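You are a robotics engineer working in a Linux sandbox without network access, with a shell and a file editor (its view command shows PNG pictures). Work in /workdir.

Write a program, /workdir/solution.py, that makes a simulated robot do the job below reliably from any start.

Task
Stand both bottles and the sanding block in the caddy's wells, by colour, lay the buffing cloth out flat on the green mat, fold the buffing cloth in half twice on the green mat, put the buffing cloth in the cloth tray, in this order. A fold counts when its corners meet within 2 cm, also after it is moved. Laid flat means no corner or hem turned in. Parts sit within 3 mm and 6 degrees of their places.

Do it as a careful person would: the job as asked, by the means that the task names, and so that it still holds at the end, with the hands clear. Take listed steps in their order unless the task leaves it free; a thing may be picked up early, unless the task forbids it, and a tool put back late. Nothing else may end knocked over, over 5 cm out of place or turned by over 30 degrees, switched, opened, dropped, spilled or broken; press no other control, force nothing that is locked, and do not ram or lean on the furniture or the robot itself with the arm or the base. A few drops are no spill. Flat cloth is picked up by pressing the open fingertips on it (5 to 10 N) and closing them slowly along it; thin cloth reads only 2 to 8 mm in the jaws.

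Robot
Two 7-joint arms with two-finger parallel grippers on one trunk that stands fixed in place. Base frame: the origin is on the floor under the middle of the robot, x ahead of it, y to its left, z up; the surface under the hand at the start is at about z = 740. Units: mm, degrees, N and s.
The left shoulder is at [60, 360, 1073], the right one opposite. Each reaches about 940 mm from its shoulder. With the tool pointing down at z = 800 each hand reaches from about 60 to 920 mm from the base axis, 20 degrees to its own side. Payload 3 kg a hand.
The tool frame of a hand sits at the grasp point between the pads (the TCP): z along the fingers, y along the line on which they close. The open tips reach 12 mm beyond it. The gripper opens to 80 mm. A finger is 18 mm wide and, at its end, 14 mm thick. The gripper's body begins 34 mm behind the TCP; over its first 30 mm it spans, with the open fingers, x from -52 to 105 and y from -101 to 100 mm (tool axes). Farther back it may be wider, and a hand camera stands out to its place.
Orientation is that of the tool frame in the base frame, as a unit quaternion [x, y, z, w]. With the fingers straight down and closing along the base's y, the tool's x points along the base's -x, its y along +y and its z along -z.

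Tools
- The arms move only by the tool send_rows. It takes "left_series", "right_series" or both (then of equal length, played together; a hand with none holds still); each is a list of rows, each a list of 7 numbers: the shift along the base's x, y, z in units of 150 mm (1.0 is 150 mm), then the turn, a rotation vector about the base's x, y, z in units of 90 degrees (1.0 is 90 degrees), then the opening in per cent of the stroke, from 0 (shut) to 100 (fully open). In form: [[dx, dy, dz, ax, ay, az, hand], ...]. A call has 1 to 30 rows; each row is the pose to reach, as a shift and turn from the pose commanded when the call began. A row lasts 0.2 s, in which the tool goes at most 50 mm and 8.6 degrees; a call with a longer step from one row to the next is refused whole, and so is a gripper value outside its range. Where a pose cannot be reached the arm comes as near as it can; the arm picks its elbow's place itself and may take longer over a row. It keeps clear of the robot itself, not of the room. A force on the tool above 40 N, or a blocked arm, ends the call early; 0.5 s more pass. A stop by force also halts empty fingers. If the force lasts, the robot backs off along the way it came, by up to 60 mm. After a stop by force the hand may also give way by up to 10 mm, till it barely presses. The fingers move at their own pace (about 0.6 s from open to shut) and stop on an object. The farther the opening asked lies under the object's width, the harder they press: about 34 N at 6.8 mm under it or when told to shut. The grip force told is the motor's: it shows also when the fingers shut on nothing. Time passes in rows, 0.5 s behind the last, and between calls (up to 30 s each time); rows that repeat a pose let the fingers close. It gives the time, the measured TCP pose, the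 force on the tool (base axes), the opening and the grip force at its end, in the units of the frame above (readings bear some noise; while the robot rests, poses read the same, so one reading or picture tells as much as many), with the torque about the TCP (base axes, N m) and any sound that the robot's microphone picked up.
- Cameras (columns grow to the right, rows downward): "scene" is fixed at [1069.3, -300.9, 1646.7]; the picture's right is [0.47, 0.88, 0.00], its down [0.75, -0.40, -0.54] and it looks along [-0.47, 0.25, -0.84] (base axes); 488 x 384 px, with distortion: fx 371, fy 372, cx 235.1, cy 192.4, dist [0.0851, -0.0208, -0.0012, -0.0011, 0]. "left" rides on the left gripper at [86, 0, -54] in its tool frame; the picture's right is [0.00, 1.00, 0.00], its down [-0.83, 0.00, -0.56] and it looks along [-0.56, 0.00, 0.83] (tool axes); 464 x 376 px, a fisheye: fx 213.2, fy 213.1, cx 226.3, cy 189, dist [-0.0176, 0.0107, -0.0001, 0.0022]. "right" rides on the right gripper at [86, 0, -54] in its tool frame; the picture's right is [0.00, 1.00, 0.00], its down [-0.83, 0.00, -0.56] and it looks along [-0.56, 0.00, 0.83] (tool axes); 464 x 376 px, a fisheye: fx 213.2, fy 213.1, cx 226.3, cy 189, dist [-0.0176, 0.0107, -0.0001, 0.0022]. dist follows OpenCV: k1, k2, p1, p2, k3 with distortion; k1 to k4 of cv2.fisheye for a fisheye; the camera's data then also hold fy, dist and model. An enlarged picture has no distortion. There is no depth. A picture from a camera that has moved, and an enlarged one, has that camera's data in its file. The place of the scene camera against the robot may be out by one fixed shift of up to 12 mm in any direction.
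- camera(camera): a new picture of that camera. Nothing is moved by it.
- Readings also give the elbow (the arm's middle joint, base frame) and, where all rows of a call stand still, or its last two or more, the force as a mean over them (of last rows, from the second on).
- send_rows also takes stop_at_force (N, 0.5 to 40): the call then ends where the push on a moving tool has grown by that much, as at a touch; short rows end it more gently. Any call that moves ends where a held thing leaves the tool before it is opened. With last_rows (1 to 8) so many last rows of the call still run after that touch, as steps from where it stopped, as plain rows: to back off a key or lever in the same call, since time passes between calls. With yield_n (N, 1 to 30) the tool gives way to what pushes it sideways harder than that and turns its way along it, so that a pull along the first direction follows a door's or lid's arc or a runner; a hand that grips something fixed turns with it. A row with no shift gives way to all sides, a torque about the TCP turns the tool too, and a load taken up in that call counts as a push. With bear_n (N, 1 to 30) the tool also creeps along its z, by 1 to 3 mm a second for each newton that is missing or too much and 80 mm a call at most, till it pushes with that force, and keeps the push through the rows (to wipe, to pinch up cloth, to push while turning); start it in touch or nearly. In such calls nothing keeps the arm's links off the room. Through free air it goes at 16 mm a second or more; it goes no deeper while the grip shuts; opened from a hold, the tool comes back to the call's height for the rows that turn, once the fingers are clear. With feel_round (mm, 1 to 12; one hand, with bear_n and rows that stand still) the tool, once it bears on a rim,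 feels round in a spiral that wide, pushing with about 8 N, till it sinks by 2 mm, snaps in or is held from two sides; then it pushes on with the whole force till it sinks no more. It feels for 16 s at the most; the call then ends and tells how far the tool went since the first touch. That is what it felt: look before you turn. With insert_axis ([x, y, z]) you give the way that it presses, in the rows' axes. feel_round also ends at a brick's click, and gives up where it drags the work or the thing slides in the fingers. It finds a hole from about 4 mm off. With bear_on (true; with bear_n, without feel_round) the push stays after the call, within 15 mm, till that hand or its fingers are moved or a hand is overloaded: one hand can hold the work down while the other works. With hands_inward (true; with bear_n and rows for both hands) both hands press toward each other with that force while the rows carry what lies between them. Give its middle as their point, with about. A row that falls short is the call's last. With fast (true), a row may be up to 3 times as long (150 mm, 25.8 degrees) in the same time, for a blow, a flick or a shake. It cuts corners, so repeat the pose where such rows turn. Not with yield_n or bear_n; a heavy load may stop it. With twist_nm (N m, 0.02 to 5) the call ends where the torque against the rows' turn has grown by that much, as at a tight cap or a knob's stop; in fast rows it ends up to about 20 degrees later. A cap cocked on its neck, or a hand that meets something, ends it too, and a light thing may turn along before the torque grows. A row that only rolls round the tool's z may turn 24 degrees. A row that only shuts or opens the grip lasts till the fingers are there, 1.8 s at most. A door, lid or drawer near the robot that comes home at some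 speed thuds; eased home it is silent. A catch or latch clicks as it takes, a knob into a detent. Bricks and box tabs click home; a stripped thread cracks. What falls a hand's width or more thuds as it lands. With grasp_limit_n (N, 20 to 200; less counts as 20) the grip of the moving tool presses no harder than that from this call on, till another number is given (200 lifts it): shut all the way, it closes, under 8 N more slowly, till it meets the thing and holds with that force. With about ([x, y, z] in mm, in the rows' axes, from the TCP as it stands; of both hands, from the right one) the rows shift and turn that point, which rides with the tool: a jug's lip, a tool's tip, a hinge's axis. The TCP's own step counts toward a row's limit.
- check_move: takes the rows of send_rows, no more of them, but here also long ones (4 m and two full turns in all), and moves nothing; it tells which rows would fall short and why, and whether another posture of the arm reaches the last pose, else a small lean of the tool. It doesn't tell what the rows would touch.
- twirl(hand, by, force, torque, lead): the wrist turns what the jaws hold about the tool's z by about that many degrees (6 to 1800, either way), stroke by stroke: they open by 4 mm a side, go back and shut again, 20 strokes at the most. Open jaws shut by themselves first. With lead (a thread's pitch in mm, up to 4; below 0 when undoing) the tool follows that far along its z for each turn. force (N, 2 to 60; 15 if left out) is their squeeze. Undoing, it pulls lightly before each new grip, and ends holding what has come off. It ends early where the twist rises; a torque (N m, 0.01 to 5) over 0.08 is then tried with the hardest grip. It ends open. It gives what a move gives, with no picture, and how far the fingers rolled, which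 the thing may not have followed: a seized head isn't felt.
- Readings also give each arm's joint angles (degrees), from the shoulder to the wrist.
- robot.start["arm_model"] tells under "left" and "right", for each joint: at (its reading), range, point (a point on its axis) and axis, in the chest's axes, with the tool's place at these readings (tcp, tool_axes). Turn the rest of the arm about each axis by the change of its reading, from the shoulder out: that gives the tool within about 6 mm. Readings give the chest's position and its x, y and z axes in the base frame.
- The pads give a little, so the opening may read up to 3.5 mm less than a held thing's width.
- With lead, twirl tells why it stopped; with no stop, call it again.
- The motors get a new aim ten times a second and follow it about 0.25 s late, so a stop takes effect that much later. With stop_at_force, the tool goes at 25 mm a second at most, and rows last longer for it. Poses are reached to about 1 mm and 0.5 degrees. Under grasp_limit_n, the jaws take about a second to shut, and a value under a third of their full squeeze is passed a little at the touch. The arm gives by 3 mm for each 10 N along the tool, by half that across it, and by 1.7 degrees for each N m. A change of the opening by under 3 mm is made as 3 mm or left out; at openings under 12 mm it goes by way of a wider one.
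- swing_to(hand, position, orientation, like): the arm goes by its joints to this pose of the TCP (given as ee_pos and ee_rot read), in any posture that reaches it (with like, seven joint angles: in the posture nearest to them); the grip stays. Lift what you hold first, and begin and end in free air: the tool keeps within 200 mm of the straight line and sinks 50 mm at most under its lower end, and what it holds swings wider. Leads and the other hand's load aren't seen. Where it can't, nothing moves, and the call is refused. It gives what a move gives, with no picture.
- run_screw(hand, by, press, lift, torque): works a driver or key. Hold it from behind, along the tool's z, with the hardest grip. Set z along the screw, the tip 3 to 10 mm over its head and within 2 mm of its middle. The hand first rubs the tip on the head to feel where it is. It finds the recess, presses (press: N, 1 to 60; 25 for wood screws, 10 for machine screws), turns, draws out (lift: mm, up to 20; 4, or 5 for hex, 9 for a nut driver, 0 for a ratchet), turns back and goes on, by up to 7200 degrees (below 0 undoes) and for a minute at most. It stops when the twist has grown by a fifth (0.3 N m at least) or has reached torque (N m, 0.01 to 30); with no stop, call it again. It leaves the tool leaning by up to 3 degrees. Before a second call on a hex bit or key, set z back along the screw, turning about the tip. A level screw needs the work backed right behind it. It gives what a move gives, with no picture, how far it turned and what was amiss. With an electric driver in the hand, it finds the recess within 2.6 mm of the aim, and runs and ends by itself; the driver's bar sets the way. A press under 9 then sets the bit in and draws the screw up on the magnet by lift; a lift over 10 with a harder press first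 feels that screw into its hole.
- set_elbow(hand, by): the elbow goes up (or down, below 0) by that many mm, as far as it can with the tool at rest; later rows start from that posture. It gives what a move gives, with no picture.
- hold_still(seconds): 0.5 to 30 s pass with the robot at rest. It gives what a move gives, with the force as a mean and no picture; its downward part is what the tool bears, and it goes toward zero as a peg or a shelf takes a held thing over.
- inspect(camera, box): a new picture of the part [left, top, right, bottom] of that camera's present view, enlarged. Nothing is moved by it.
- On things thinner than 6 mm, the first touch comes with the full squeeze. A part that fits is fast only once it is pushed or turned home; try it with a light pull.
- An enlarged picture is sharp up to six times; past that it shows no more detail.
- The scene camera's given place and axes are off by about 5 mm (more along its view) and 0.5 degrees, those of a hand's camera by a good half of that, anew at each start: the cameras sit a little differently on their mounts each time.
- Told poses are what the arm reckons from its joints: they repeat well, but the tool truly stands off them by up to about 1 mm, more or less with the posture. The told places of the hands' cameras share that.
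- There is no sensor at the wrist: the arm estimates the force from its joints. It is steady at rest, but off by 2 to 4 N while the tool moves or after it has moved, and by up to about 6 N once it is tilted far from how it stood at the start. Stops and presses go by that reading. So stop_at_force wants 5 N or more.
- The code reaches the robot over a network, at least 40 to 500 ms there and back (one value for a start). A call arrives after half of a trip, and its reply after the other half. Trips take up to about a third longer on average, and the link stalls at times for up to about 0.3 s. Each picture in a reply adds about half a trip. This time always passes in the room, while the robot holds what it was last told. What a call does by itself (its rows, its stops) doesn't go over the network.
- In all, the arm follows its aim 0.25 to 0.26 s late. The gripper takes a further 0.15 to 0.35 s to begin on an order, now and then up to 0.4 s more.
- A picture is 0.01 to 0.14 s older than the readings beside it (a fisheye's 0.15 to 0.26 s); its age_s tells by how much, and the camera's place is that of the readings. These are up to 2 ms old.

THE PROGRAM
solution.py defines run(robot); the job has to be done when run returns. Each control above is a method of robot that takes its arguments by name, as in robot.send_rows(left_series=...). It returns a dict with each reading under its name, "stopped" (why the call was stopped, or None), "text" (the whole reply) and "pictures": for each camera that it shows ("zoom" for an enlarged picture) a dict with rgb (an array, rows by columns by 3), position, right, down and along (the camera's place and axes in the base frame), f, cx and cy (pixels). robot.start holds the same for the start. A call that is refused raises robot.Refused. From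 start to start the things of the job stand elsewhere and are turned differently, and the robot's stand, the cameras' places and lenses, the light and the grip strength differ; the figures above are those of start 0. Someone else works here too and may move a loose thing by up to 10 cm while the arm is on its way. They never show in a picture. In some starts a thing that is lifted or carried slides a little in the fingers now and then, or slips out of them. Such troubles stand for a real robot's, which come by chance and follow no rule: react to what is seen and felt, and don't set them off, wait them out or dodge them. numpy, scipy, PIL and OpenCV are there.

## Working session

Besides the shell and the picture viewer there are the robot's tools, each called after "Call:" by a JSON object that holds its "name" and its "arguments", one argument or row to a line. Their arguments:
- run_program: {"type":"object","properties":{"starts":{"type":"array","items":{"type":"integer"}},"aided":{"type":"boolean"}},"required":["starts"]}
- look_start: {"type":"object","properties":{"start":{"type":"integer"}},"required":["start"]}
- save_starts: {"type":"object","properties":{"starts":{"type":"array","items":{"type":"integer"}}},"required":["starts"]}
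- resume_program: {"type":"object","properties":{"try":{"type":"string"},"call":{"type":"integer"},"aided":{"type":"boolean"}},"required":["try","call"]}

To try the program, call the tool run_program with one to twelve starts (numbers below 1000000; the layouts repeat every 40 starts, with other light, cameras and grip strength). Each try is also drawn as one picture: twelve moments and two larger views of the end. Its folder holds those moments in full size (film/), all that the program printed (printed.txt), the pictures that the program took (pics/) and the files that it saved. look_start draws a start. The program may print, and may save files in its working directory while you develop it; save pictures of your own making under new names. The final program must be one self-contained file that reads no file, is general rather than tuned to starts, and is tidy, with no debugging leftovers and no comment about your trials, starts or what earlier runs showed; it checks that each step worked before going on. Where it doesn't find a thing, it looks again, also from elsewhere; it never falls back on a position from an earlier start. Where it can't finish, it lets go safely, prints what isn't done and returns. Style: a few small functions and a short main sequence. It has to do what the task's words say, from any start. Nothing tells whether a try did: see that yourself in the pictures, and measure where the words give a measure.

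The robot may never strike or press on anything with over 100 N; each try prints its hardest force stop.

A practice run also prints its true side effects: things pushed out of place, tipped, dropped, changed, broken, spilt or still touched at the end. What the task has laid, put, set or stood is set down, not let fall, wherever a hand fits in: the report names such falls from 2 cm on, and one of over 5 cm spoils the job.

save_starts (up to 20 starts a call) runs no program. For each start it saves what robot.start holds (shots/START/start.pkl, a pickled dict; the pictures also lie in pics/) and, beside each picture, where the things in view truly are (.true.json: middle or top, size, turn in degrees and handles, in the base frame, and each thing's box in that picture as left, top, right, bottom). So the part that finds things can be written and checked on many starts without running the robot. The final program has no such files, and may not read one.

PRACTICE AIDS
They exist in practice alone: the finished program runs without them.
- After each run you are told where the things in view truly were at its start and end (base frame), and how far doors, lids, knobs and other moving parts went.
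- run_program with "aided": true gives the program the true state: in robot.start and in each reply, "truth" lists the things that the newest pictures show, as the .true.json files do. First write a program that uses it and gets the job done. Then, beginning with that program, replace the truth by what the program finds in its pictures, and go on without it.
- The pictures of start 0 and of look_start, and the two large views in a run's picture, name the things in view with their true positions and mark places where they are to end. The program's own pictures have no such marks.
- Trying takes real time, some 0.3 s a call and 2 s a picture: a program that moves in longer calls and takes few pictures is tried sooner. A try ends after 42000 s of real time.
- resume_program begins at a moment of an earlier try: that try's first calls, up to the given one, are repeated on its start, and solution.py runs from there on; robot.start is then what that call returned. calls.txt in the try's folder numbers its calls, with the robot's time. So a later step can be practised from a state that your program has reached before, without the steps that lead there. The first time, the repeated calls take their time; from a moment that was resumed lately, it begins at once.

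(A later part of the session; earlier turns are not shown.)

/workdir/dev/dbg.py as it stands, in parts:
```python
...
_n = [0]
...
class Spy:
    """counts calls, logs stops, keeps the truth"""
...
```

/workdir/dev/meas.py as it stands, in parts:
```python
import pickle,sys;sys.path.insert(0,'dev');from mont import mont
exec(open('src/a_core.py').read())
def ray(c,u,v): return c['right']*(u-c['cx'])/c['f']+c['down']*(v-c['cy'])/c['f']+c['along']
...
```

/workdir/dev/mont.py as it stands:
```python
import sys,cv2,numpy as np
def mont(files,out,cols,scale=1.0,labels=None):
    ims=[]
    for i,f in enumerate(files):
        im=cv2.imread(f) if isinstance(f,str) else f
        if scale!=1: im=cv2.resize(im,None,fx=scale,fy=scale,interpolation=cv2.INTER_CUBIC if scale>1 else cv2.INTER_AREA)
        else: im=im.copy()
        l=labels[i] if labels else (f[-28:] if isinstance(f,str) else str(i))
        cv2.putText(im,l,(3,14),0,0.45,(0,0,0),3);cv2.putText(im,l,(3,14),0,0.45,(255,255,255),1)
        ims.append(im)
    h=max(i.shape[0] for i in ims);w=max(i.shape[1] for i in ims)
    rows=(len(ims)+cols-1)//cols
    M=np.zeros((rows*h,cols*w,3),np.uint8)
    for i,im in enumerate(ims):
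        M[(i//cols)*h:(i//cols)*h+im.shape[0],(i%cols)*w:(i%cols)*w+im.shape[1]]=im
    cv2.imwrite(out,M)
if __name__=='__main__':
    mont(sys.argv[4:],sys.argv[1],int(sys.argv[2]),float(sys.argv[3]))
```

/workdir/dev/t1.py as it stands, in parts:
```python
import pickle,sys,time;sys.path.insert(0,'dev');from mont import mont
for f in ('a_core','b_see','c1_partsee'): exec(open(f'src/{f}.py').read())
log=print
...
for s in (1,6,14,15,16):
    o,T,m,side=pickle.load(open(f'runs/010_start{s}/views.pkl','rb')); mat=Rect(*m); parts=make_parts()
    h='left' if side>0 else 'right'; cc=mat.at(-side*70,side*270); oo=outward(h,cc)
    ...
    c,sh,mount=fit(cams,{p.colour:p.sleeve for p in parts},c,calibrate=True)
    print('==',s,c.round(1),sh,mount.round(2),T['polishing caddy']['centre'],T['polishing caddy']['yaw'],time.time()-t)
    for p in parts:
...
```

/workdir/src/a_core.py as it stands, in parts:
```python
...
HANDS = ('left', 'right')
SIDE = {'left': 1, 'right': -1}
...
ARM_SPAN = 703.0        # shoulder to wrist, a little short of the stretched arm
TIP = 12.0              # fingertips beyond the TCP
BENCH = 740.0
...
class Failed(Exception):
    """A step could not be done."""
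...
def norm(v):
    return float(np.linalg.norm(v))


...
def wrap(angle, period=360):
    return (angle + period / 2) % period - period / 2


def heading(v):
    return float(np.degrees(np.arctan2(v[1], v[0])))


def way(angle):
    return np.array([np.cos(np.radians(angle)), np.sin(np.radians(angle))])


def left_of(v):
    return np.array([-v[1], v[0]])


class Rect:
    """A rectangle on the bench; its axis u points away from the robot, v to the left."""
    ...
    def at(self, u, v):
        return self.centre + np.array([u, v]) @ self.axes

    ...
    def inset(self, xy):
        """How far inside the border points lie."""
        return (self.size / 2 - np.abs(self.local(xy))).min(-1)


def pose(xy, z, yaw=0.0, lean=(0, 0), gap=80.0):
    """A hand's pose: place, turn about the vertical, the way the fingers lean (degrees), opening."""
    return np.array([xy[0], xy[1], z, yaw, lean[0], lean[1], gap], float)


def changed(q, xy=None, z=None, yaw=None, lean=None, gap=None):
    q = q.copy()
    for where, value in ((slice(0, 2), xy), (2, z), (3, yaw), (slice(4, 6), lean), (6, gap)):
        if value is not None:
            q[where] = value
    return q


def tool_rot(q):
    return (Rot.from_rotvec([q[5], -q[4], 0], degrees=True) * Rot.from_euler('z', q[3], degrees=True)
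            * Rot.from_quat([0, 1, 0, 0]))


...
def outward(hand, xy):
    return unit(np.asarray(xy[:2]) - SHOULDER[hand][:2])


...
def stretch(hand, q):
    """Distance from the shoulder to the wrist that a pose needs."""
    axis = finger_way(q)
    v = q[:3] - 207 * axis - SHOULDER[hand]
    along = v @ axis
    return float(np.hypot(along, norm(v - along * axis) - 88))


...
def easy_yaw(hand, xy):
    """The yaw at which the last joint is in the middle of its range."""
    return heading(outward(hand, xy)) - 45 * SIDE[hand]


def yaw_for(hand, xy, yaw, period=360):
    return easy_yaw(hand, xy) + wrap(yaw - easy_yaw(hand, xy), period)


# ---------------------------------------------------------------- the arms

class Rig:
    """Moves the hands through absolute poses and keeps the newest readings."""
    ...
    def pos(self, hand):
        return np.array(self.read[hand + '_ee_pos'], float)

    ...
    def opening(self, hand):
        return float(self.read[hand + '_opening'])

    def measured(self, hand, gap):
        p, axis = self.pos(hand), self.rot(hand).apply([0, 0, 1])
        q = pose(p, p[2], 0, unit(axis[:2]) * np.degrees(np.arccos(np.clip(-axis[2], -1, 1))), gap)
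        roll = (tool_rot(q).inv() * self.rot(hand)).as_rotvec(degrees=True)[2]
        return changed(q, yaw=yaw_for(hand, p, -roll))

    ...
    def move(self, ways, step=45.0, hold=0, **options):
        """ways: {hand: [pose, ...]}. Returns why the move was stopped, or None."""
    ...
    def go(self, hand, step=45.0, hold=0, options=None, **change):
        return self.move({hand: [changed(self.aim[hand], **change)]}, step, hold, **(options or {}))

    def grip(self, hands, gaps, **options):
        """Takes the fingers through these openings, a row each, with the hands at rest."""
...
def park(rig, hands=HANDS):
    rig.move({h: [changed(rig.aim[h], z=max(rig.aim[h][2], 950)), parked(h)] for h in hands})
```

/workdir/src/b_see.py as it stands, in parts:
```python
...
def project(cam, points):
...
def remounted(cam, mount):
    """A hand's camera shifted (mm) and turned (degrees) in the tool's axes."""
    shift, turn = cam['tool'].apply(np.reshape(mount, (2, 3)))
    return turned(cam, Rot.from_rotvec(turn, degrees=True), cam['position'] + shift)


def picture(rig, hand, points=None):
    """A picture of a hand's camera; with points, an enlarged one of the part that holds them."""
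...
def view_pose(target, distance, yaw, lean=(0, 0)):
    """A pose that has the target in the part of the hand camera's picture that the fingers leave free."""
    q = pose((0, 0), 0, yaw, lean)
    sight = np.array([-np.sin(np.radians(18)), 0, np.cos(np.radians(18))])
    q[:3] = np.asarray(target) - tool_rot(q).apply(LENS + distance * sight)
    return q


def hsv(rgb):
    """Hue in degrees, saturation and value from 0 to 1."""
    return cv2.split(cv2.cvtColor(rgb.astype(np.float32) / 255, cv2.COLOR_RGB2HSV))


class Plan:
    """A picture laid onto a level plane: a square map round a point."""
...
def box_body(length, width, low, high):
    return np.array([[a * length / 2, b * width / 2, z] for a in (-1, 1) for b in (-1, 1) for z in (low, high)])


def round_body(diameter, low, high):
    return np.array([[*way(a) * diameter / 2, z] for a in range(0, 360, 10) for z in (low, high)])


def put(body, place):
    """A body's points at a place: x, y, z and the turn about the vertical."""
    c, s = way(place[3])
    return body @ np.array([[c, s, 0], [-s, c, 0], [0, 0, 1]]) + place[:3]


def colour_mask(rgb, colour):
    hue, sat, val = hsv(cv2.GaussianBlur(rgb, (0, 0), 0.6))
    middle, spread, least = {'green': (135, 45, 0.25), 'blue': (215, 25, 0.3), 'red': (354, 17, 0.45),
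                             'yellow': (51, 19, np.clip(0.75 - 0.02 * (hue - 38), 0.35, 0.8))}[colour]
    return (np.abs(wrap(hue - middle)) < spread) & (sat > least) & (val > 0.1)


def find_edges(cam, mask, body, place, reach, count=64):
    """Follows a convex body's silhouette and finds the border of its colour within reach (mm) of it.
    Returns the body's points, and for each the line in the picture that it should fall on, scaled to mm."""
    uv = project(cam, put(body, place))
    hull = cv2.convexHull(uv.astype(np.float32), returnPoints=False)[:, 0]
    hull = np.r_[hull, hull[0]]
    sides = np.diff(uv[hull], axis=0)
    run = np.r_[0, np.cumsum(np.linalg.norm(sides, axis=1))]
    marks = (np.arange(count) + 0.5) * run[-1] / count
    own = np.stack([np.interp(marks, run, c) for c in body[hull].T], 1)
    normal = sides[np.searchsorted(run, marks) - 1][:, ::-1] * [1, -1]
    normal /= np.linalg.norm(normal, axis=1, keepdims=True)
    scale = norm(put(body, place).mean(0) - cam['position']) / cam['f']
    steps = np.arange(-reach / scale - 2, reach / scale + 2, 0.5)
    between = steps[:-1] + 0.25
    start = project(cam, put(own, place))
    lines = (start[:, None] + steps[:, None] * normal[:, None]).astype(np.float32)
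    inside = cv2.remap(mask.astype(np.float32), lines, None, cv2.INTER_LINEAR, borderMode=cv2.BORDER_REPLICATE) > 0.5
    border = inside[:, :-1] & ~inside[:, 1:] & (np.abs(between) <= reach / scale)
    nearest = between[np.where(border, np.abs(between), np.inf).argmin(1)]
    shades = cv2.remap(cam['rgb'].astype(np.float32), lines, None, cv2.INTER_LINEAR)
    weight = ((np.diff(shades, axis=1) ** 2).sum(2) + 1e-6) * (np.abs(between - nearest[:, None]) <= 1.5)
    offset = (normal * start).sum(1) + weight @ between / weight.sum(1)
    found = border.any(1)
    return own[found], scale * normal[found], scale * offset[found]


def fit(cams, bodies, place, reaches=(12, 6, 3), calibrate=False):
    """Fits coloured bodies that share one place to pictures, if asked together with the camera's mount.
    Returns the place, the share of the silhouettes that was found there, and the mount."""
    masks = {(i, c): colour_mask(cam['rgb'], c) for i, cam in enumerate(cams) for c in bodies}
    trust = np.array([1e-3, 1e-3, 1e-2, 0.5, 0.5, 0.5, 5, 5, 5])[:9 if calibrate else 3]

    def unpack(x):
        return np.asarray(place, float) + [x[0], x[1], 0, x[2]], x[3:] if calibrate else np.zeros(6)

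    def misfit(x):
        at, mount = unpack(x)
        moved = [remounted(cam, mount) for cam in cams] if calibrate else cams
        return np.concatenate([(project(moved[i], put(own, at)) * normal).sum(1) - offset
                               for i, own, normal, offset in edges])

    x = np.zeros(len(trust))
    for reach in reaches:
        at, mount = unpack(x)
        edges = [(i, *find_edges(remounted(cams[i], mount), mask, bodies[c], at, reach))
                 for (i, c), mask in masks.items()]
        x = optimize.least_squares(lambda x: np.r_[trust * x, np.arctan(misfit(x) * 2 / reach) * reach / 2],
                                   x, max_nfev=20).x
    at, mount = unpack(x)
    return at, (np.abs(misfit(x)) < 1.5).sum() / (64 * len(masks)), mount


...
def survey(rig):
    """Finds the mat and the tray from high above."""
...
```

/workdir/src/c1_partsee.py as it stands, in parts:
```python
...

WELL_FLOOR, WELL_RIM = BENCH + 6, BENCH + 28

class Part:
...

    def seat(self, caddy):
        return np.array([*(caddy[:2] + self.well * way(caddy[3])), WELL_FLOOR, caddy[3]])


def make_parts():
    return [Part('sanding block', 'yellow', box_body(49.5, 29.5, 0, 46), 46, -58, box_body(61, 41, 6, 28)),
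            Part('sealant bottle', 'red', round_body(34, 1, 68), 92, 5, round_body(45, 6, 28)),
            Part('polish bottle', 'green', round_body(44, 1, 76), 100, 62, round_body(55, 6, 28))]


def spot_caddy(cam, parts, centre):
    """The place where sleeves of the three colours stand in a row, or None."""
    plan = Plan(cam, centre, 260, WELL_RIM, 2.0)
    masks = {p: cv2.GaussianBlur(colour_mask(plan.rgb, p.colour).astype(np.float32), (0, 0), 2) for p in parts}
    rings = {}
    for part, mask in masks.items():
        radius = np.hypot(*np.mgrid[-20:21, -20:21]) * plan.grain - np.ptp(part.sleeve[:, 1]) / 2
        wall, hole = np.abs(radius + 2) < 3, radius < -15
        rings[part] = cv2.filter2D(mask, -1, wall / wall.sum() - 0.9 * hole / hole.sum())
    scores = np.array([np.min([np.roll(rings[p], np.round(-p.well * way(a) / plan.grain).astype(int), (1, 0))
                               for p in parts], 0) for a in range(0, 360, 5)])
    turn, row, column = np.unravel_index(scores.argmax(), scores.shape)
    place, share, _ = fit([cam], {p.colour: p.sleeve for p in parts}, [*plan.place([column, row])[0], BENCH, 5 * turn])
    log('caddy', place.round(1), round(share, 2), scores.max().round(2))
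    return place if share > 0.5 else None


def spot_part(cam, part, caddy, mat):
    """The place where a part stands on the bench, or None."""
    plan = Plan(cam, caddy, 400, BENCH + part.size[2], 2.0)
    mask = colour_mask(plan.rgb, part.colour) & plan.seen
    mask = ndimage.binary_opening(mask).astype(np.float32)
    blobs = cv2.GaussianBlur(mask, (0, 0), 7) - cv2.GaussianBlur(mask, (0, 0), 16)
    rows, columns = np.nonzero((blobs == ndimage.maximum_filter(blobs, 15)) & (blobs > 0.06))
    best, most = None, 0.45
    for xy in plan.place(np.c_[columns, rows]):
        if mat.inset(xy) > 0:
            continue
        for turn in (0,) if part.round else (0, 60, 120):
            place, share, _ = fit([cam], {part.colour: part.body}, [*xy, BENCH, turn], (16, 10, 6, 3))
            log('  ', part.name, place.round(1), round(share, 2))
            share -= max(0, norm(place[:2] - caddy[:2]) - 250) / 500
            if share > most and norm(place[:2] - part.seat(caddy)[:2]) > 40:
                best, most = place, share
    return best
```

View /workdir/dev/m1.png

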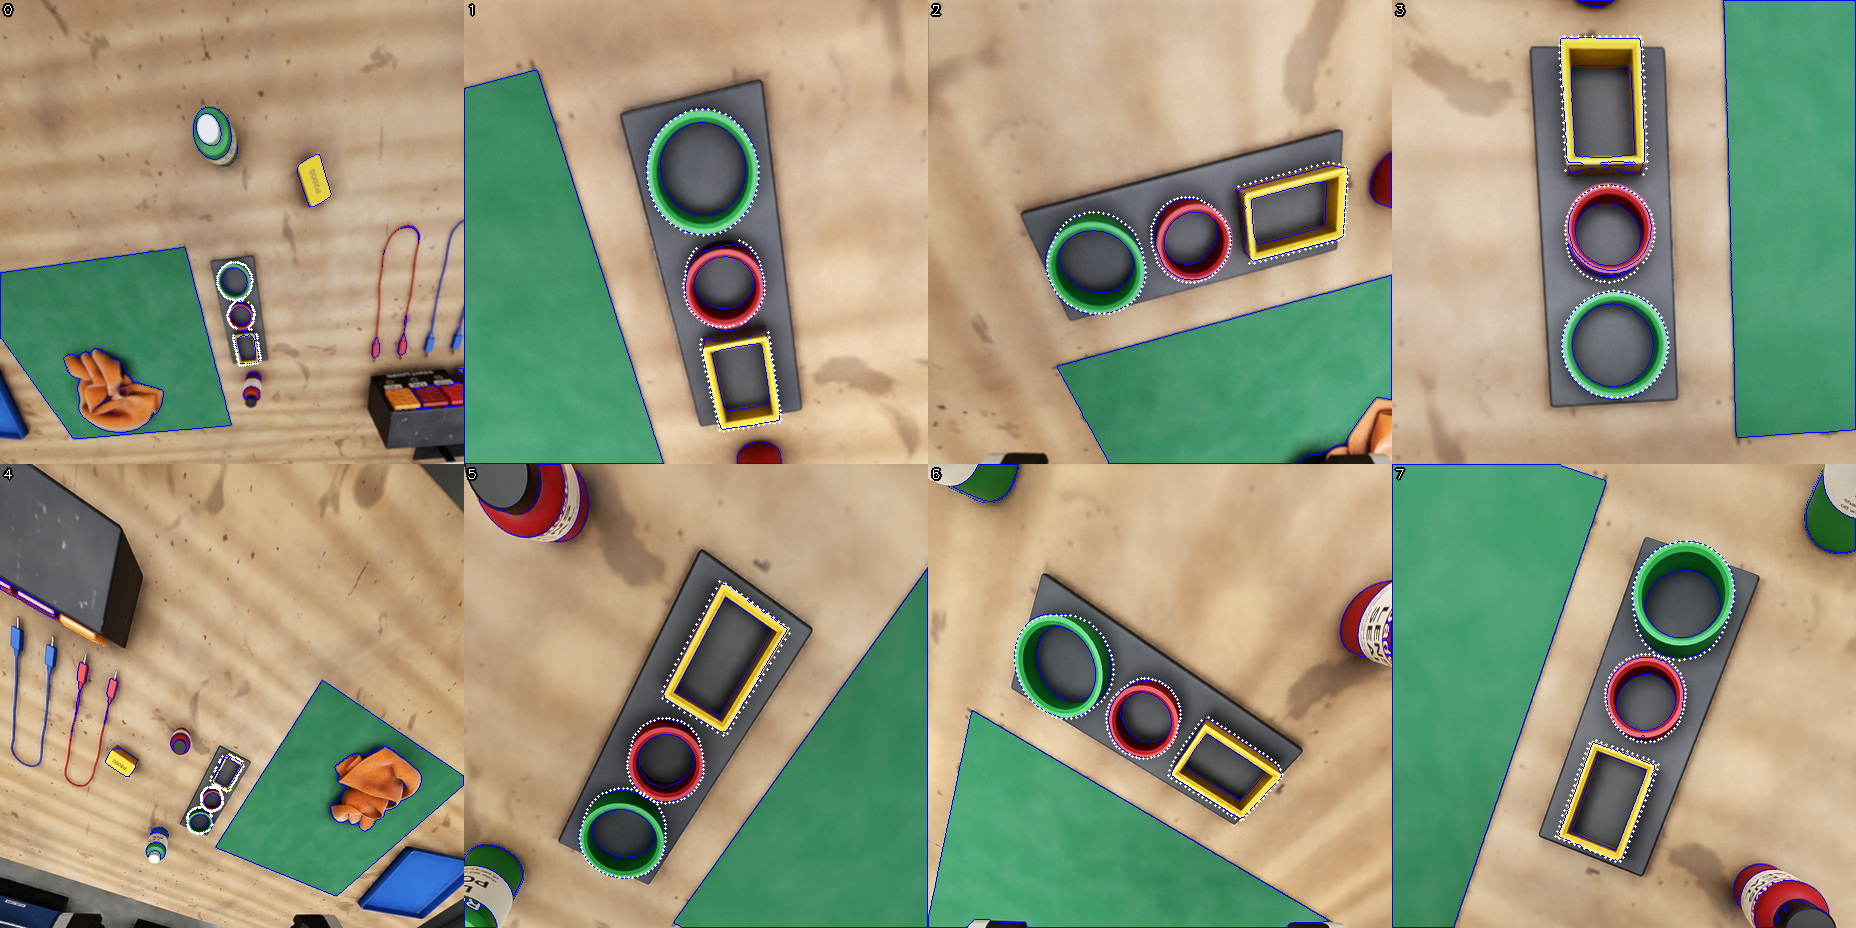

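```bash
cd /workdir && python3 - <<'EOF'
s=open('src/b_see.py').read()
a=s.index('def colour_mask'); b=s.index('def find_edges')
s=s[:a]+'''def colour_mask(rgb, colour):
    hue, sat, val = hsv(cv2.GaussianBlur(rgb, (0, 0), 0.6))
    if colour == 'yellow':      # pale in the light, a deep brown in the shade
        return (hue > np.minimum(16 + 28 * val, 33)) & (hue < 70) & (sat > np.clip(1.5 - hue / 50, 0.35, 0.72)) & (val > 0.1)
    middle, spread, least = {'green': (135, 45, 0.25), 'blue': (215, 25, 0.3), 'red': (354, 17, 0.45)}[colour]
    return (np.abs(wrap(hue - middle)) < spread) & (sat > least) & (val > 0.08)


'''+s[b:]
s=s.replace("    return at, (np.abs(misfit(x)) < 1.5).sum() / (64 * len(masks)), mount","    tolerance = max(1.5, 1.3 * norm(at[:3] - cams[0]['position']) / cams[0]['f'])\n    return at, (np.abs(misfit(x)) < tolerance).sum() / (64 * len(masks)), mount")
open('src/b_see.py','w').write(s)
s=open('src/c1_partsee.py').read()
s=s.replace("ndimage.binary_opening(mask)","ndimage.binary_opening(ndimage.binary_fill_holes(mask))")
open('src/c1_partsee.py','w').write(s)
EOF
cat > dev/t2.py <<'EOF'
import pickle,sys,time
for f in ('a_core','b_see','c1_partsee'): exec(open(f'src/{f}.py').read())
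log=lambda *a:None
D=[]
for s in (1,6,14,15,16):
    o,T,m,side=pickle.load(open(f'runs/010_start{s}/views.pkl','rb')); mat=Rect(*m)
    h='left' if side>0 else 'right'; cc=mat.at(-side*70,side*270); oo=outward(h,cc)
    for k,turn in enumerate((0,-90,-170)): o[k]['tool']=tool_rot(pose((0,0),0,heading(oo)+turn*side,oo*(0,10,30)[k]))
    D.append(([o[k] for k in (0,1,2)],np.array([*cc,740,mat.angle+90+90*side]),T))
def B(p): return {'yellow':box_body(p[0],p[1],p[6],28)+[p[4],0,0],'red':round_body(p[2],p[6],28)+[p[5],0,0],'green':round_body(p[3],p[6],28)+[p[7],0,0]}
p=np.array([60,40,44,54,-58,4,6,62.])
for it in range(12):
    A=[];b=[];info=[]
    for cams,c,T in D:
        c,sh,mount=fit(cams,B(p),c,(12,6,3,2),calibrate=True); info.append((round(sh,2),mount.round(1).tolist(),(c[:2]-T['polishing caddy']['centre'][:2]).round(1).tolist()))
        J=[];r=[]
        for cam in cams:
            for col in B(p):
                body=B(p)[col]; own,n,off=find_edges(remounted(cam,mount),colour_mask(cam['rgb'],col),body,c,2)
                def res(z):
                    M=np.linalg.lstsq(np.c_[body,np.ones(len(body))],B(p+z[:8])[col],rcond=None)[0]
                    return (project(remounted(cam,mount+z[11:]),put(np.c_[own,np.ones(len(own))]@M,c+[z[8],z[9],0,z[10]]))*n).sum(1)-off
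                r0=res(np.zeros(17)); J.append(np.array([(res(e*.1)-r0)/.1 for e in np.eye(17)]).T); r.append(r0)
        w=np.array([.5,.5,.5,5,5,5]); J.append(np.c_[np.zeros((6,11)),np.diag(w)]); r.append(w*mount)
        J=np.vstack(J);r=np.concatenate(r); Q=np.linalg.qr(J[:,8:])[0]; A.append(J[:,:8]-Q@(Q.T@J[:,:8])); b.append(r-Q@(Q.T@r))
    p-=np.linalg.lstsq(np.vstack(A),np.concatenate(b),rcond=None)[0]
print(p.round(2),np.concatenate(b).std());print(*info,sep='\n')
EOF
python3 dev/t2.py
```

```text
[-1.90221410e+11  1.57837438e+10  4.36400000e+01  5.45100000e+01
 -6.31274447e+09 -7.28310000e+02  4.53999296e+11 -6.70290000e+02] 0.0
(np.float64(0.0), [0.0, 0.0, 0.0, 0.0, 0.0, 0.0], [-4.0, 0.0])
(np.float64(0.0), [0.0, 0.0, 0.0, 0.0, 0.0, 0.0], [-8.1, -2.4])
(np.float64(0.0), [0.0, 0.0, 0.0, 0.0, 0.0, 0.0], [-3.5, 6.2])
(np.float64(0.0), [0.0, 0.0, 0.0, 0.0, 0.0, 0.0], [-2.3, 0.2])
(np.float64(0.0), [0.0, 0.0, 0.0, 0.0, 0.0, 0.0], [3.6, -1.0])
```

```bash
cd /workdir && sed -i 's/np.concatenate(b),rcond=None/np.concatenate(b),rcond=1e-2/' dev/t2.py && python3 dev/t2.py
```

```text
[ 58.76  39.25  43.46  54.44 -58.07   4.01   8.05  62.06] 0.5170777759191202
(np.float64(0.92), [-3.0, 0.8, -0.1, -0.1, 0.1, 0.0], [0.1, 0.8])
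(np.float64(0.98), [-1.1, -0.6, -0.7, -0.1, -0.0, 0.0], [-0.5, 0.4])
(np.float64(1.0), [-2.5, -3.5, 0.2, -0.1, 0.1, -0.1], [0.9, 0.2])
(np.float64(0.95), [-3.1, -0.2, 0.2, -0.1, -0.3, -0.1], [0.5, -1.3])
(np.float64(0.9), [3.9, -1.5, -3.9, -0.0, 0.2, 0.0], [0.3, 0.2])
```

```bash
cd /workdir && python3 - <<'EOF'
s=open('src/c1_partsee.py').read()
s=s.replace("BENCH + 6, BENCH + 28","BENCH + 8, BENCH + 28").replace("box_body(61, 41, 6, 28)","box_body(59, 39, 8, 28)").replace("92, 5, round_body(45, 6, 28)","92, 4, round_body(43.5, 8, 28)").replace("round_body(55, 6, 28)","round_body(54.2, 8, 28)")
s=s.replace('''    def seat(self''','''    def solid(self, place):
        """Points all over the part, to keep the hand clear of."""
        ring = self.body[self.body[:, 2] > 20]
        if self.round:
            return put(np.vstack([ring[::2] * [1, 1, k] for k in (0.4, 0.7, 1)] + [round_body(22, 0, self.top)[1::6]]), place)
        return put(np.array([(2 * a + b) / 3 for a in ring for b in ring]), place)

    def seat(self''')
s=s.replace("share > 0.5 else None","share > 0.4 else None")
s+='''

def spot_clutter(cam, caddy):
    """Points over the large dark things round the caddy, which are taken to be tall."""
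    plan = Plan(cam, caddy, 480, BENCH, 4.0)
    dark = (hsv(plan.rgb)[2] < 0.42) & (hsv(plan.rgb)[1] < 0.5) & plan.seen
    dark &= Rect(caddy, caddy[3], (190, 72)).inset(plan.points[:, :2]).reshape(dark.shape) < -60
    dark = ndimage.binary_opening(dark, iterations=7)
    border = plan.points[(dark & ~ndimage.binary_erosion(dark)).ravel()][::3]
    return np.vstack([border + [0, 0, z] for z in (40, 85, 130)])


def look_over_parts(rig, hand, centre, attempt=0):
    """A wide picture of the bench round a point; each attempt takes it from another place."""
    out = outward(hand, centre)
    target = centre[:2] + (40, 130, -70)[attempt % 3] * out + (0, 60, -60)[attempt % 3] * left_of(out)
    q = view_pose([*target, BENCH], 520, heading(out))
    rig.move({hand: [changed(rig.aim[hand], z=max(rig.aim[hand][2], 950)), q]}, hold=1)
    return picture(rig, hand, put(box_body(620, 520, 0, 0), [*centre[:2], BENCH, heading(out)]))


def find_caddy(rig, hand, parts, around):
    """Finds the caddy, then views it from three sides, which also tells how the camera sits on the hand."""
    for attempt in range(3):
        caddy = spot_caddy(look_over_parts(rig, hand, around, attempt), parts, around)
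        if caddy is None:
            continue
        out, cams = outward(hand, caddy), []
        for turn, lean, distance in ((150, 28, 260), (80, 10, 220), (0, 0, 280)):
            rig.move({hand: [view_pose([*caddy[:2], WELL_RIM], distance, heading(out) - SIDE[hand] * turn, lean * out)]}, hold=2)
            cams.append(picture(rig, hand, put(box_body(220, 100, 0, 30), caddy)))
        caddy, share, mount = fit(cams, {p.colour: p.sleeve for p in parts}, caddy, (12, 6, 3, 2), calibrate=True)
        log('calibrated', caddy.round(1), round(share, 2), mount.round(2))
        if share > 0.6:
            rig.mount[hand] += mount
            return caddy
    raise Failed('the caddy was not found')
'''
s=s.replace("            log('  ', part.name, place.round(1), round(share, 2))\n","            if share > 0.3: log('  ', part.name, place.round(1), round(share, 2))\n")
open('src/c1_partsee.py','w').write(s)
a=open('src/a_core.py').read()
a=a.replace('''

# ---------------------------------------------------------------- the arms''','''

def clearance(q, points):
    """How near the fingers, the gripper's body, its camera and the wrist come to any of the points."""
    local = tool_rot(q).inv().apply(np.vstack([points, [0, 0, 0]]) - q[:3])
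    local[:, 1] = np.abs(local[:, 1])
    pad = q[6] / 2
    boxes = np.array([[(-9, pad, -12), (9, pad + 15, TIP)], [(-12, pad, -34), (12, pad + 28, -12)],
                      [(-36, -101, -110), (36, 101, -34)], [(-52, -32, -110), (105, 32, -34)],
                      [(-65, -65, -280), (65, 65, -110)]])
    outside = np.maximum(boxes[:, None, 0] - local, local - boxes[:, None, 1])
    return float((np.linalg.norm(np.maximum(outside, 0), axis=2) + np.minimum(outside.max(2), 0)).min())


def awkwardness(hand, q, obstacles):
    """A cost that is small for a roomy pose in easy reach, and over 100 for one that cannot be taken."""
    room, far = clearance(q, obstacles), stretch(hand, q)
    twist = abs(q[3] - easy_yaw(hand, q))
    return (max(0, 20 - room) + 30 * max(0, 6 - room) + 0.2 * max(0, far - ARM_SPAN + 25) + 10 * max(0, far - ARM_SPAN)
            + 0.02 * twist + 4 * max(0, twist - 140))


# ---------------------------------------------------------------- the arms''')
open('src/a_core.py','w').write(a)
EOF
cat > src/c2_parts.py <<'EOF'


# ---------------------------------------------------------------- filling the caddy

def holding(hand, part, place, yaw, tilt, depth):
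    """The pose that holds a part at a place; the fingers tilt about the line on which they close."""
    return pose(place, place[2] + part.top - depth, yaw_for(hand, place, yaw), tilt * way(yaw),
                min(part.size[1 if part.round or abs(wrap(yaw - place[3], 180)) < 45 else 0] + 22, 80))


def best_grasp(hand, part, seat, obstacles):
    """The cost and the two poses of the best way to take a part and to seat it."""
    def best(place, turns, tilt, depth):
        poses = [holding(hand, part, place, place[3] + turn, tilt, depth) for turn in turns]
        return min(((awkwardness(hand, q, obstacles), q) for q in poses), key=lambda e: e[0])

    options = []
    for tilt in (0, -12, 12, -24, 24, -36, 36, -48, -60):
        if options and min(o[0] for o in options) < abs(tilt) / 3:
            break
        for turns, depth in ([(range(0, 360, 15), d) for d in (27, 20)] if part.round else [((0, 180), 8), ((90, 270), 8)]):
            (first, take), (second, give) = (best(p, turns, tilt, depth) for p in (part.place, seat))
            options.append((first + second + abs(tilt) / 3 + (8 if depth == 20 else 0), take, give))
    return min(options, key=lambda o: o[0])


def next_part(hand, parts, loose, caddy, clutter):
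    """Picks the order that leaves the hand most room; returns its first part, poses and obstacles."""
    plans = {}
    for order in itertools.permutations(loose):
        for i, part in enumerate(order):
            done = frozenset(order[:i])
            if (part, done) not in plans:
                others = [p.solid(p.seat(caddy) if p in done else p.place) for p in parts if p is not part]
                obstacles = np.vstack([clutter] + others + [put(p.sleeve[1::2], caddy) for p in parts if p is not part])
                plans[part, done] = (*best_grasp(hand, part, part.seat(caddy), obstacles), obstacles)
    order = min(itertools.permutations(loose), key=lambda o: sum(plans[p, frozenset(o[:i])][0] for i, p in enumerate(o)))
    log('order', [(p.name, round(plans[p, frozenset(order[:i])][0])) for i, p in enumerate(order)])
    return (order[0], *plans[order[0], frozenset()][1:])


def take_part(rig, hand, part, q):
    """Hovers over a part, makes sure that it is still there, and grips it."""
    rig.move({hand: [changed(q, z=BENCH + 200), changed(q, z=part.place[2] + part.top + 28)]}, hold=2)
    place, share, _ = fit([picture(rig, hand)], {part.colour: part.body}, part.place)
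    log('hover', part.name, (place - part.place).round(1), round(share, 2), q.round())
    dbg_pic(rig, 'hover')
    if share < 0.35 or norm(place[:2] - part.place[:2]) > 10:
        return False
    yaw = q[3] + (0 if part.round else place[3] - part.place[3])
    q = changed(q, xy=place[:2], yaw=yaw, lean=q[4:6] @ way(q[3]) * way(yaw))
    if not rig.move({hand: [q]}, step=20, stop_at_force=10):
        rig.grip([hand], [0, 0], grasp_limit_n=30)
        log('grip', rig.opening(hand), rig.read[hand + '_gripper_force'], rig.pos(hand))
        if abs(rig.opening(hand) - (q[6] - 23)) < 4:
            return True
        rig.grip([hand], [q[6]])
    rig.go(hand, z=BENCH + 160, step=25)
    return False


def carry_part(rig, hand, part, goal, obstacles):
    """Carries a part, upright and no higher than need be, to just above its well."""
    start = rig.aim[hand]
    tilt = goal[4:6] @ way(goal[3])
    path = [changed(q, z=start[2], lean=tilt * way(q[3]), gap=0)
            for q in np.linspace(start, goal, 3 + int(max(abs(goal[3] - start[3]) / 7, norm(goal[:2] - start[:2]) / 30)))]
    under = np.min([np.linalg.norm(obstacles[:, :2] - q[:2], axis=1) for q in path], 0) < 48
    lift = max([WELL_RIM, *obstacles[under, 2]]) - BENCH + 14
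    while lift < 130 and min(clearance(changed(q, z=q[2] + lift, gap=50), obstacles) for q in path) < 10:
        lift += 10
    path = [changed(q, z=q[2] + lift) for q in path] + [changed(path[-1], z=goal[2] + WELL_RIM - WELL_FLOOR + 10)]
    rig.move({hand: path}, step=30, hold=2)
    log('carried', lift, rig.opening(hand), (rig.pos(hand) - path[-1][:3]).round(1))
    picture(rig, hand); dbg_pic(rig, 'over')
    return rig.opening(hand) > 15


def seat_part(rig, hand, goal):
    """Lowers the held part into its well and lets go."""
    rig.move({hand: [changed(goal, z=goal[2] - 2, gap=0)]}, step=5, stop_at_force=8)
    log('seat', (rig.pos(hand) - goal[:3]).round(1), rig.read[hand + '_ft_force'])
    if rig.pos(hand)[2] > goal[2] + 12:
        rig.grip([hand], [0] * 3, bear_n=10, feel_round=6, insert_axis=[0, 0, -1])
        log('felt', (rig.pos(hand) - goal[:3]).round(1))
    rig.aim[hand] = rig.measured(hand, 0)
    rig.grip([hand], [rig.opening(hand) + 16], grasp_limit_n=200)
    rig.go(hand, z=BENCH + 150, step=25)


def is_seated(rig, hand, part, caddy):
    seat = part.seat(caddy)
    place, share, _ = fit([picture(rig, hand)], {part.colour: part.body[part.body[:, 2] > 20]}, seat, (6, 3))
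    dbg_pic(rig, 'seated')
    log('seated', (place - seat).round(1), share)
    return share > 0.25 and norm(place[:2] - seat[:2]) < 4


def fill_caddy(rig, mat, tray):
    """Stands the three parts in their wells. Returns points all over the filled caddy."""
    side = -np.sign(mat.local(tray.centre)[1])
    hand, around = 'left' if side > 0 else 'right', mat.at(0, side * 330)
    parts = make_parts()
    caddy = find_caddy(rig, hand, parts, around)
    loose, misses = list(parts), 0
    while loose:
        if misses > 6:
            raise Failed('not in the caddy: ' + ', '.join(p.name for p in loose))
        cam = look_over_parts(rig, hand, (around + caddy[:2]) / 2, misses)
        dbg_pic(rig, 'wide')
        for part in loose:
            part.place = spot_part(cam, part, caddy, mat)
        if any(p.place is None for p in loose):
            misses += 1
            continue
        part, take, give, obstacles = next_part(hand, parts, loose, caddy, spot_clutter(cam, caddy))
        if take_part(rig, hand, part, take) and carry_part(rig, hand, part, give, obstacles):
            seat_part(rig, hand, give)
            if is_seated(rig, hand, part, caddy) or True:
                part.place = part.seat(caddy)
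                loose.remove(part)
                continue
        misses += 1
    return np.vstack([p.solid(p.place) for p in parts] + [put(p.sleeve, caddy) for p in parts])
EOF
cat >> dev/dbg.py <<'EOF'
def dbg_pic(rig, name):
    _n[0] += 1; n = f'p{_n[0]:02d}_{name}'
    (k, cam), = rig.robot.last['pictures'].items()
    pickle.dump((cam, dict(rig.robot.T), {k: v for k, v in rig.read.items() if k not in ('pictures', 'truth')}, dict(rig.mount)), open(n + '.pkl', 'wb'))
    log(n, 't', rig.read['t'], 'call', rig.robot.calls, [rig.read[h + '_joint angles'] for h in HANDS if rig.pos(h)[2] < 1100])
EOF
cat > dev/e9.py <<'EOF'


def run(robot):
    robot=Spy(robot); rig=Rig(robot); robot.rig=rig
    mat,tray=survey(rig)
    fill_caddy(rig,mat,tray)
    park(rig)
EOF
cat > dev/vp.py <<'EOF'
import sys,pickle,os;sys.path.insert(0,'dev')
from mont import mont
mont([pickle.load(open(f,'rb'))[0]['rgb'][:,:,::-1] for f in sys.argv[1:]],'dev/m1.png',int(os.environ.get('COLS',4)),float(os.environ.get('SC',0.8)),[f[14:-4] for f in sys.argv[1:]])
EOF
cat src/a_core.py src/b_see.py src/c1_partsee.py src/c2_parts.py dev/dbg.py dev/e9.py > solution.py
```

```text
(no output)
```

Call:
{"name": "run_program", "arguments": {
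  "starts": [1,7,15],
  "aided": true
}}

```text
start 1: the program ran to its end; ended at 81 s after 48 calls; force stops 0; side effects: none; picture: runs/011_start1/film.png
truly, at the start (base frame, mm): polish bottle middle [469.0, 362.0, 790.0], turned 165.0 degrees; sealant bottle middle [713.0, 391.0, 786.0], turned 54.0 degrees; sanding block middle [623.0, 385.0, 763.0], turned 14.0 degrees; buffing cloth middle [671.0, 64.0, 763.0], its own corners [[608.0, 93.0, 746.0], [598.0, 2.0, 760.0], [724.0, 95.0, 743.0], [688.0, 166.0, 743.0]], 23% lying open; green mat top [676.0, 40.0, 742.0], turned -90.0 degrees; cloth tray top [654.0, -304.0, 744.0], turned -99.0 degrees; blue test lead middle [590.0, 681.0, 742.0]; cloth tray middle [654.0, -304.0, 752.0], turned -99.0 degrees; red test lead middle [590.0, 581.0, 742.0]
truly, at the end (base frame, mm): polish bottle middle [546.0, 312.0, 798.0], turned 175.0 degrees; sealant bottle middle [605.0, 310.0, 794.0], turned 56.0 degrees; sanding block middle [667.0, 310.0, 771.0], turned -1.0 degrees; buffing cloth middle [671.0, 64.0, 763.0], its own corners [[608.0, 93.0, 746.0], [598.0, 2.0, 760.0], [724.0, 95.0, 743.0], [688.0, 166.0, 743.0]], 23% lying open; green mat top [676.0, 40.0, 742.0], turned -90.0 degrees; cloth tray top [654.0, -304.0, 744.0], turned -99.0 degrees

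start 7: the program crashed; ended at 37 s after 25 calls; force stops 0; side effects: none; picture: runs/011_start7/film.png
truly, at the start (base frame, mm): polish bottle middle [906.0, -379.0, 790.0], turned 58.0 degrees; sealant bottle middle [674.0, -315.0, 786.0], turned 119.0 degrees; sanding block middle [645.0, -244.0, 763.0], turned -7.0 degrees; buffing cloth middle [686.0, 74.0, 761.0], its own corners [[751.0, 57.0, 743.0], [772.0, 139.0, 759.0], [653.0, 61.0, 759.0], [629.0, -25.0, 752.0]], 23% lying open; green mat top [705.0, 66.0, 742.0], turned 96.0 degrees; cloth tray top [700.0, 440.0, 744.0], turned 76.0 degrees; wiring chart middle [498.0, -750.0, 930.0], turned 96.0 degrees; cloth tray middle [700.0, 440.0, 752.0], turned 76.0 degrees; right lamp cluster middle [640.0, -529.0, 804.0], turned 96.0 degrees; breakout box middle [653.0, -734.0, 786.0], turned 96.0 degrees
truly, at the end (base frame, mm): polish bottle middle [906.0, -379.0, 790.0], turned 58.0 degrees; sealant bottle middle [674.0, -315.0, 786.0], turned 119.0 degrees; sanding block middle [645.0, -244.0, 763.0], turned -7.0 degrees; buffing cloth middle [686.0, 74.0, 761.0], its own corners [[751.0, 57.0, 743.0], [772.0, 139.0, 759.0], [653.0, 61.0, 759.0], [629.0, -25.0, 752.0]], 23% lying open; green mat top [705.0, 66.0, 742.0], turned 96.0 degrees; cloth tray top [700.0, 440.0, 744.0], turned 76.0 degrees; polishing caddy middle [802.0, -195.0, 754.0], turned -174.0 degrees
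Traceback (most recent call last):
  File "solution.py", line 711, in run
    fill_caddy(rig,mat,tray)
    ~~~~~~~~~~^^^^^^^^^^^^^^
  File "solution.py", line 635, in fill_caddy
    raise Failed('not in the caddy: ' + ', '.join(p.name for p in loose))
<run_path>.Failed: not in the caddy: sanding block, sealant bottle, polish bottle

start 15: the program ran to its end; ended at 111 s after 49 calls; force stops 0; side effects: none; picture: runs/011_start15/film.png
truly, at the start (base frame, mm): polish bottle middle [963.0, -307.0, 790.0], turned 12.0 degrees; sealant bottle middle [617.0, -353.0, 786.0], turned -155.0 degrees; sanding block middle [695.0, -257.0, 763.0], turned -53.0 degrees; buffing cloth middle [751.0, 13.0, 763.0], its own corners [[817.0, -12.0, 743.0], [830.0, 68.0, 770.0], [699.0, -29.0, 749.0], [746.0, -82.0, 745.0]], 22% lying open; green mat top [724.0, 32.0, 742.0], turned 98.0 degrees; cloth tray top [680.0, 388.0, 744.0], turned 114.0 degrees; cloth tray middle [680.0, 388.0, 752.0], turned 114.0 degrees; right lamp cluster middle [679.0, -565.0, 804.0], turned 98.0 degrees; red plug middle [767.0, -482.0, 746.0], turned 98.0 degrees; polishing caddy middle [830.0, -226.0, 754.0], turned -172.0 degrees; red plug middle [773.0, -532.0, 746.0], turned 98.0 degrees
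truly, at the end (base frame, mm): polish bottle middle [891.0, -219.0, 798.0], turned -15.0 degrees; sealant bottle middle [835.0, -227.0, 794.0], turned 156.0 degrees; sanding block middle [773.0, -235.0, 771.0], turned 8.0 degrees; buffing cloth middle [751.0, 13.0, 763.0], its own corners [[817.0, -12.0, 743.0], [830.0, 68.0, 770.0], [699.0, -29.0, 749.0], [746.0, -82.0, 745.0]], 22% lying open; green mat top [724.0, 32.0, 742.0], turned 98.0 degrees; cloth tray top [680.0, 388.0, 744.0], turned 114.0 degrees
```

```bash
cd /workdir && cat runs/011_start15/log.txt | cut -c1-200; head -20 runs/011_start7/log.txt; python3 dev/vp.py runs/011_start7/p01* runs/011_start15/p0[2-4]* runs/011_start7/p02* runs/011_start15/p0[6-8]* runs/011_start15/p09* runs/011_start15/p1*
```

```text
caddy [ 825.2 -229.5  740.     7.9] 0.92 0.46
calibrated [ 830.1 -227.1  740.     8.2] 1.0 [-4.08  0.29  0.04 -0.02 -0.05 -0.06]
p01_wide t 23.1 call 13 []
   sanding block [ 695.6 -259.4  740.   126.6] 0.98
   sanding block [ 771.1 -237.8  740.    -4.4] 0.44
   sanding block [ 760.9 -245.   740.    98. ] 0.42
   sealant bottle [ 617.3 -356.6  740.   -35.5] 0.53
   sealant bottle [ 824.1 -231.3  740.    40.2] 0.44
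   polish bottle [ 962.1 -308.7  740.    -7.7] 0.52
order [('polish bottle', 146), ('sealant bottle', 9), ('sanding block', 14)]
hover polish bottle [ 1.2  0.3  0.  42. ] 1.0 [ 962. -309.  820.  187.   48.    6.   66.]
p02_hover t 31.4 call 15 [[-7.2, 74.8, 17.7, 50.1, -27.9, 8.9, -171.3]]
grip 41.6 25.4 [ 963.5 -308.1  820.3]
carried 42.0 41.6 [ 0.8 -0.4 -0.5]
p03_over t 40.4 call 19 [[33.1, 64.1, -33.7, 74.1, -20.9, 11.2, -112.1]]
  STOP call 20 stopped in row 5 (right hand): the force on the tool changed by as much as was asked; the commanded pose now l
seat [ 1.  -0.4 18.5] [-0.9, 2.7, -0.1]
  STOP call 21 stopped in row 3 (right hand): it sank and bears again, or is held from two sides; the commanded pose is now t
  call 21 the right tool went since the first touch: [-1.9, -1.9, -18.4]
felt [-1.1 -2.3  0.2]
p04_seated t 58.0 call 24 [[31.6, 58.9, -30.9, 76.4, -24.1, 13.1, -113.9]]
seated [ 0.5 -2.1  0.   0.3] 0.90625
p05_wide t 64.6 call 26 []
   sanding block [ 695.4 -259.   740.   126.8] 0.98
   sanding block [ 770.8 -237.1  740.    -5.2] 0.36
   sanding block [ 760.8 -244.5  740.    98. ] 0.42
   sealant bottle [ 767.4 -494.8  740.   -71.6] 0.33
   sealant bottle [ 617.3 -356.4  740.   -62.8] 0.53
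   sealant bottle [ 823.7 -231.4  740.    17.2] 0.55
order [('sealant bottle', 9), ('sanding block', 14)]
hover sealant bottle [ 0.5  3.5  0.  33.6] 0.58 [ 617. -356.  805.   42.   18.   16.   56.]
p06_hover t 68.5 call 28 [[25.1, 20.7, -23.6, 130.7, 66.8, 24.7, -98.8]]
grip 32.0 25.4 [ 617.5 -352.9  804.5]
carried 122.0 32.0 [ 0.1 -0.1  0.6]
p07_over t 79.2 call 32 [[40.3, 58.7, -37.3, 82.7, 42.7, 28.4, -4.0]]
  STOP call 33 stopped in row 7 (right hand): the force on the tool changed by as much as was asked; the commanded pose now l
seat [ 0.3  0.2 -1.1] [-0.5, 2.7, 0.5]
p08_seated t 85.3 call 36 [[42.4, 54.7, -40.5, 84.1, 40.8, 32.1, -2.6]]
seated [-6.8  1.5  0.  -3. ] 0.484375
p09_wide t 88.5 call 38 []
   sanding block [ 695.2 -258.8  740.   127.2] 1.0
   sanding block [ 770.8 -236.9  740.    -4.8] 0.39
   sanding block [ 760.8 -244.4  740.    98.1] 0.42
order [('sanding block', 14)]
hover sanding block [ 1.4  2.8  0.  -0.6] 0.97 [ 695. -259.  778.  -53.   15.  -19.   52.]
p10_hover t 93.0 call 40 [[62.6, 54.6, -51.0, 111.1, 35.5, 27.5, 49.9]]
grip 30.0 26.2 [ 696.2 -255.5  778.5]
carried 90.0 30.0 [ 0.9 -0.5 -0.2]
p11_over t 101.7 call 44 [[27.3, 46.1, -16.2, 100.5, 33.9, 12.9, -21.6]]
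seat [0.  0.7 0.1] [-1.1, 3.5, 0.9]
p12_seated t 107.8 call 48 [[30.3, 37.4, -20.5, 103.6, 29.2, 18.9, -18.0]]
seated [-0.8  0.8  0.  -0.1] 0.75
caddy [ 802.7 -196.   740.     6. ] 0.88 0.46
calibrated [ 802.  -195.4  740.     6.1] 1.0 [-0.18  0.99 -2.17  0.18  0.16  0.03]
p01_wide t 20.7 call 13 []
   sanding block [ 644.5 -246.1  740.    -7.1] 1.0
   sanding block [ 742.7 -200.9  740.     4.3] 0.52
   sanding block [ 732.7 -211.7  740.    96.8] 0.42
   sealant bottle [ 729.3 -461.3  740.   -45.6] 0.34
   sealant bottle [ 673.7 -317.5  740.    31.7] 0.36
   sealant bottle [ 796.3 -201.1  740.    15. ] 0.47
   polish bottle [ 904.8 -380.5  740.    40.8] 0.39
p02_wide t 23.1 call 15 []
   sanding block [ 644.6 -245.6  740.    -7.4] 0.91
   sanding block [ 757.5 -206.4  740.    96.1] 0.41
   sealant bottle [ 673.2 -317.1  740.     6.2] 0.31
   sealant bottle [ 802.4 -194.4  740.    18. ] 0.53
   polish bottle [ 8.491e+02 -1.935e+02  7.400e+02 -1.000e-01] 0.42
p03_wide t 26.7 call 17 []
   sanding block [ 644.2 -246.7  740.    -7. ] 0.94
   sanding block [ 740.8 -204.6  740.     4.1] 0.75
   sanding block [ 741.  -202.9  740.    17.5] 0.31
```

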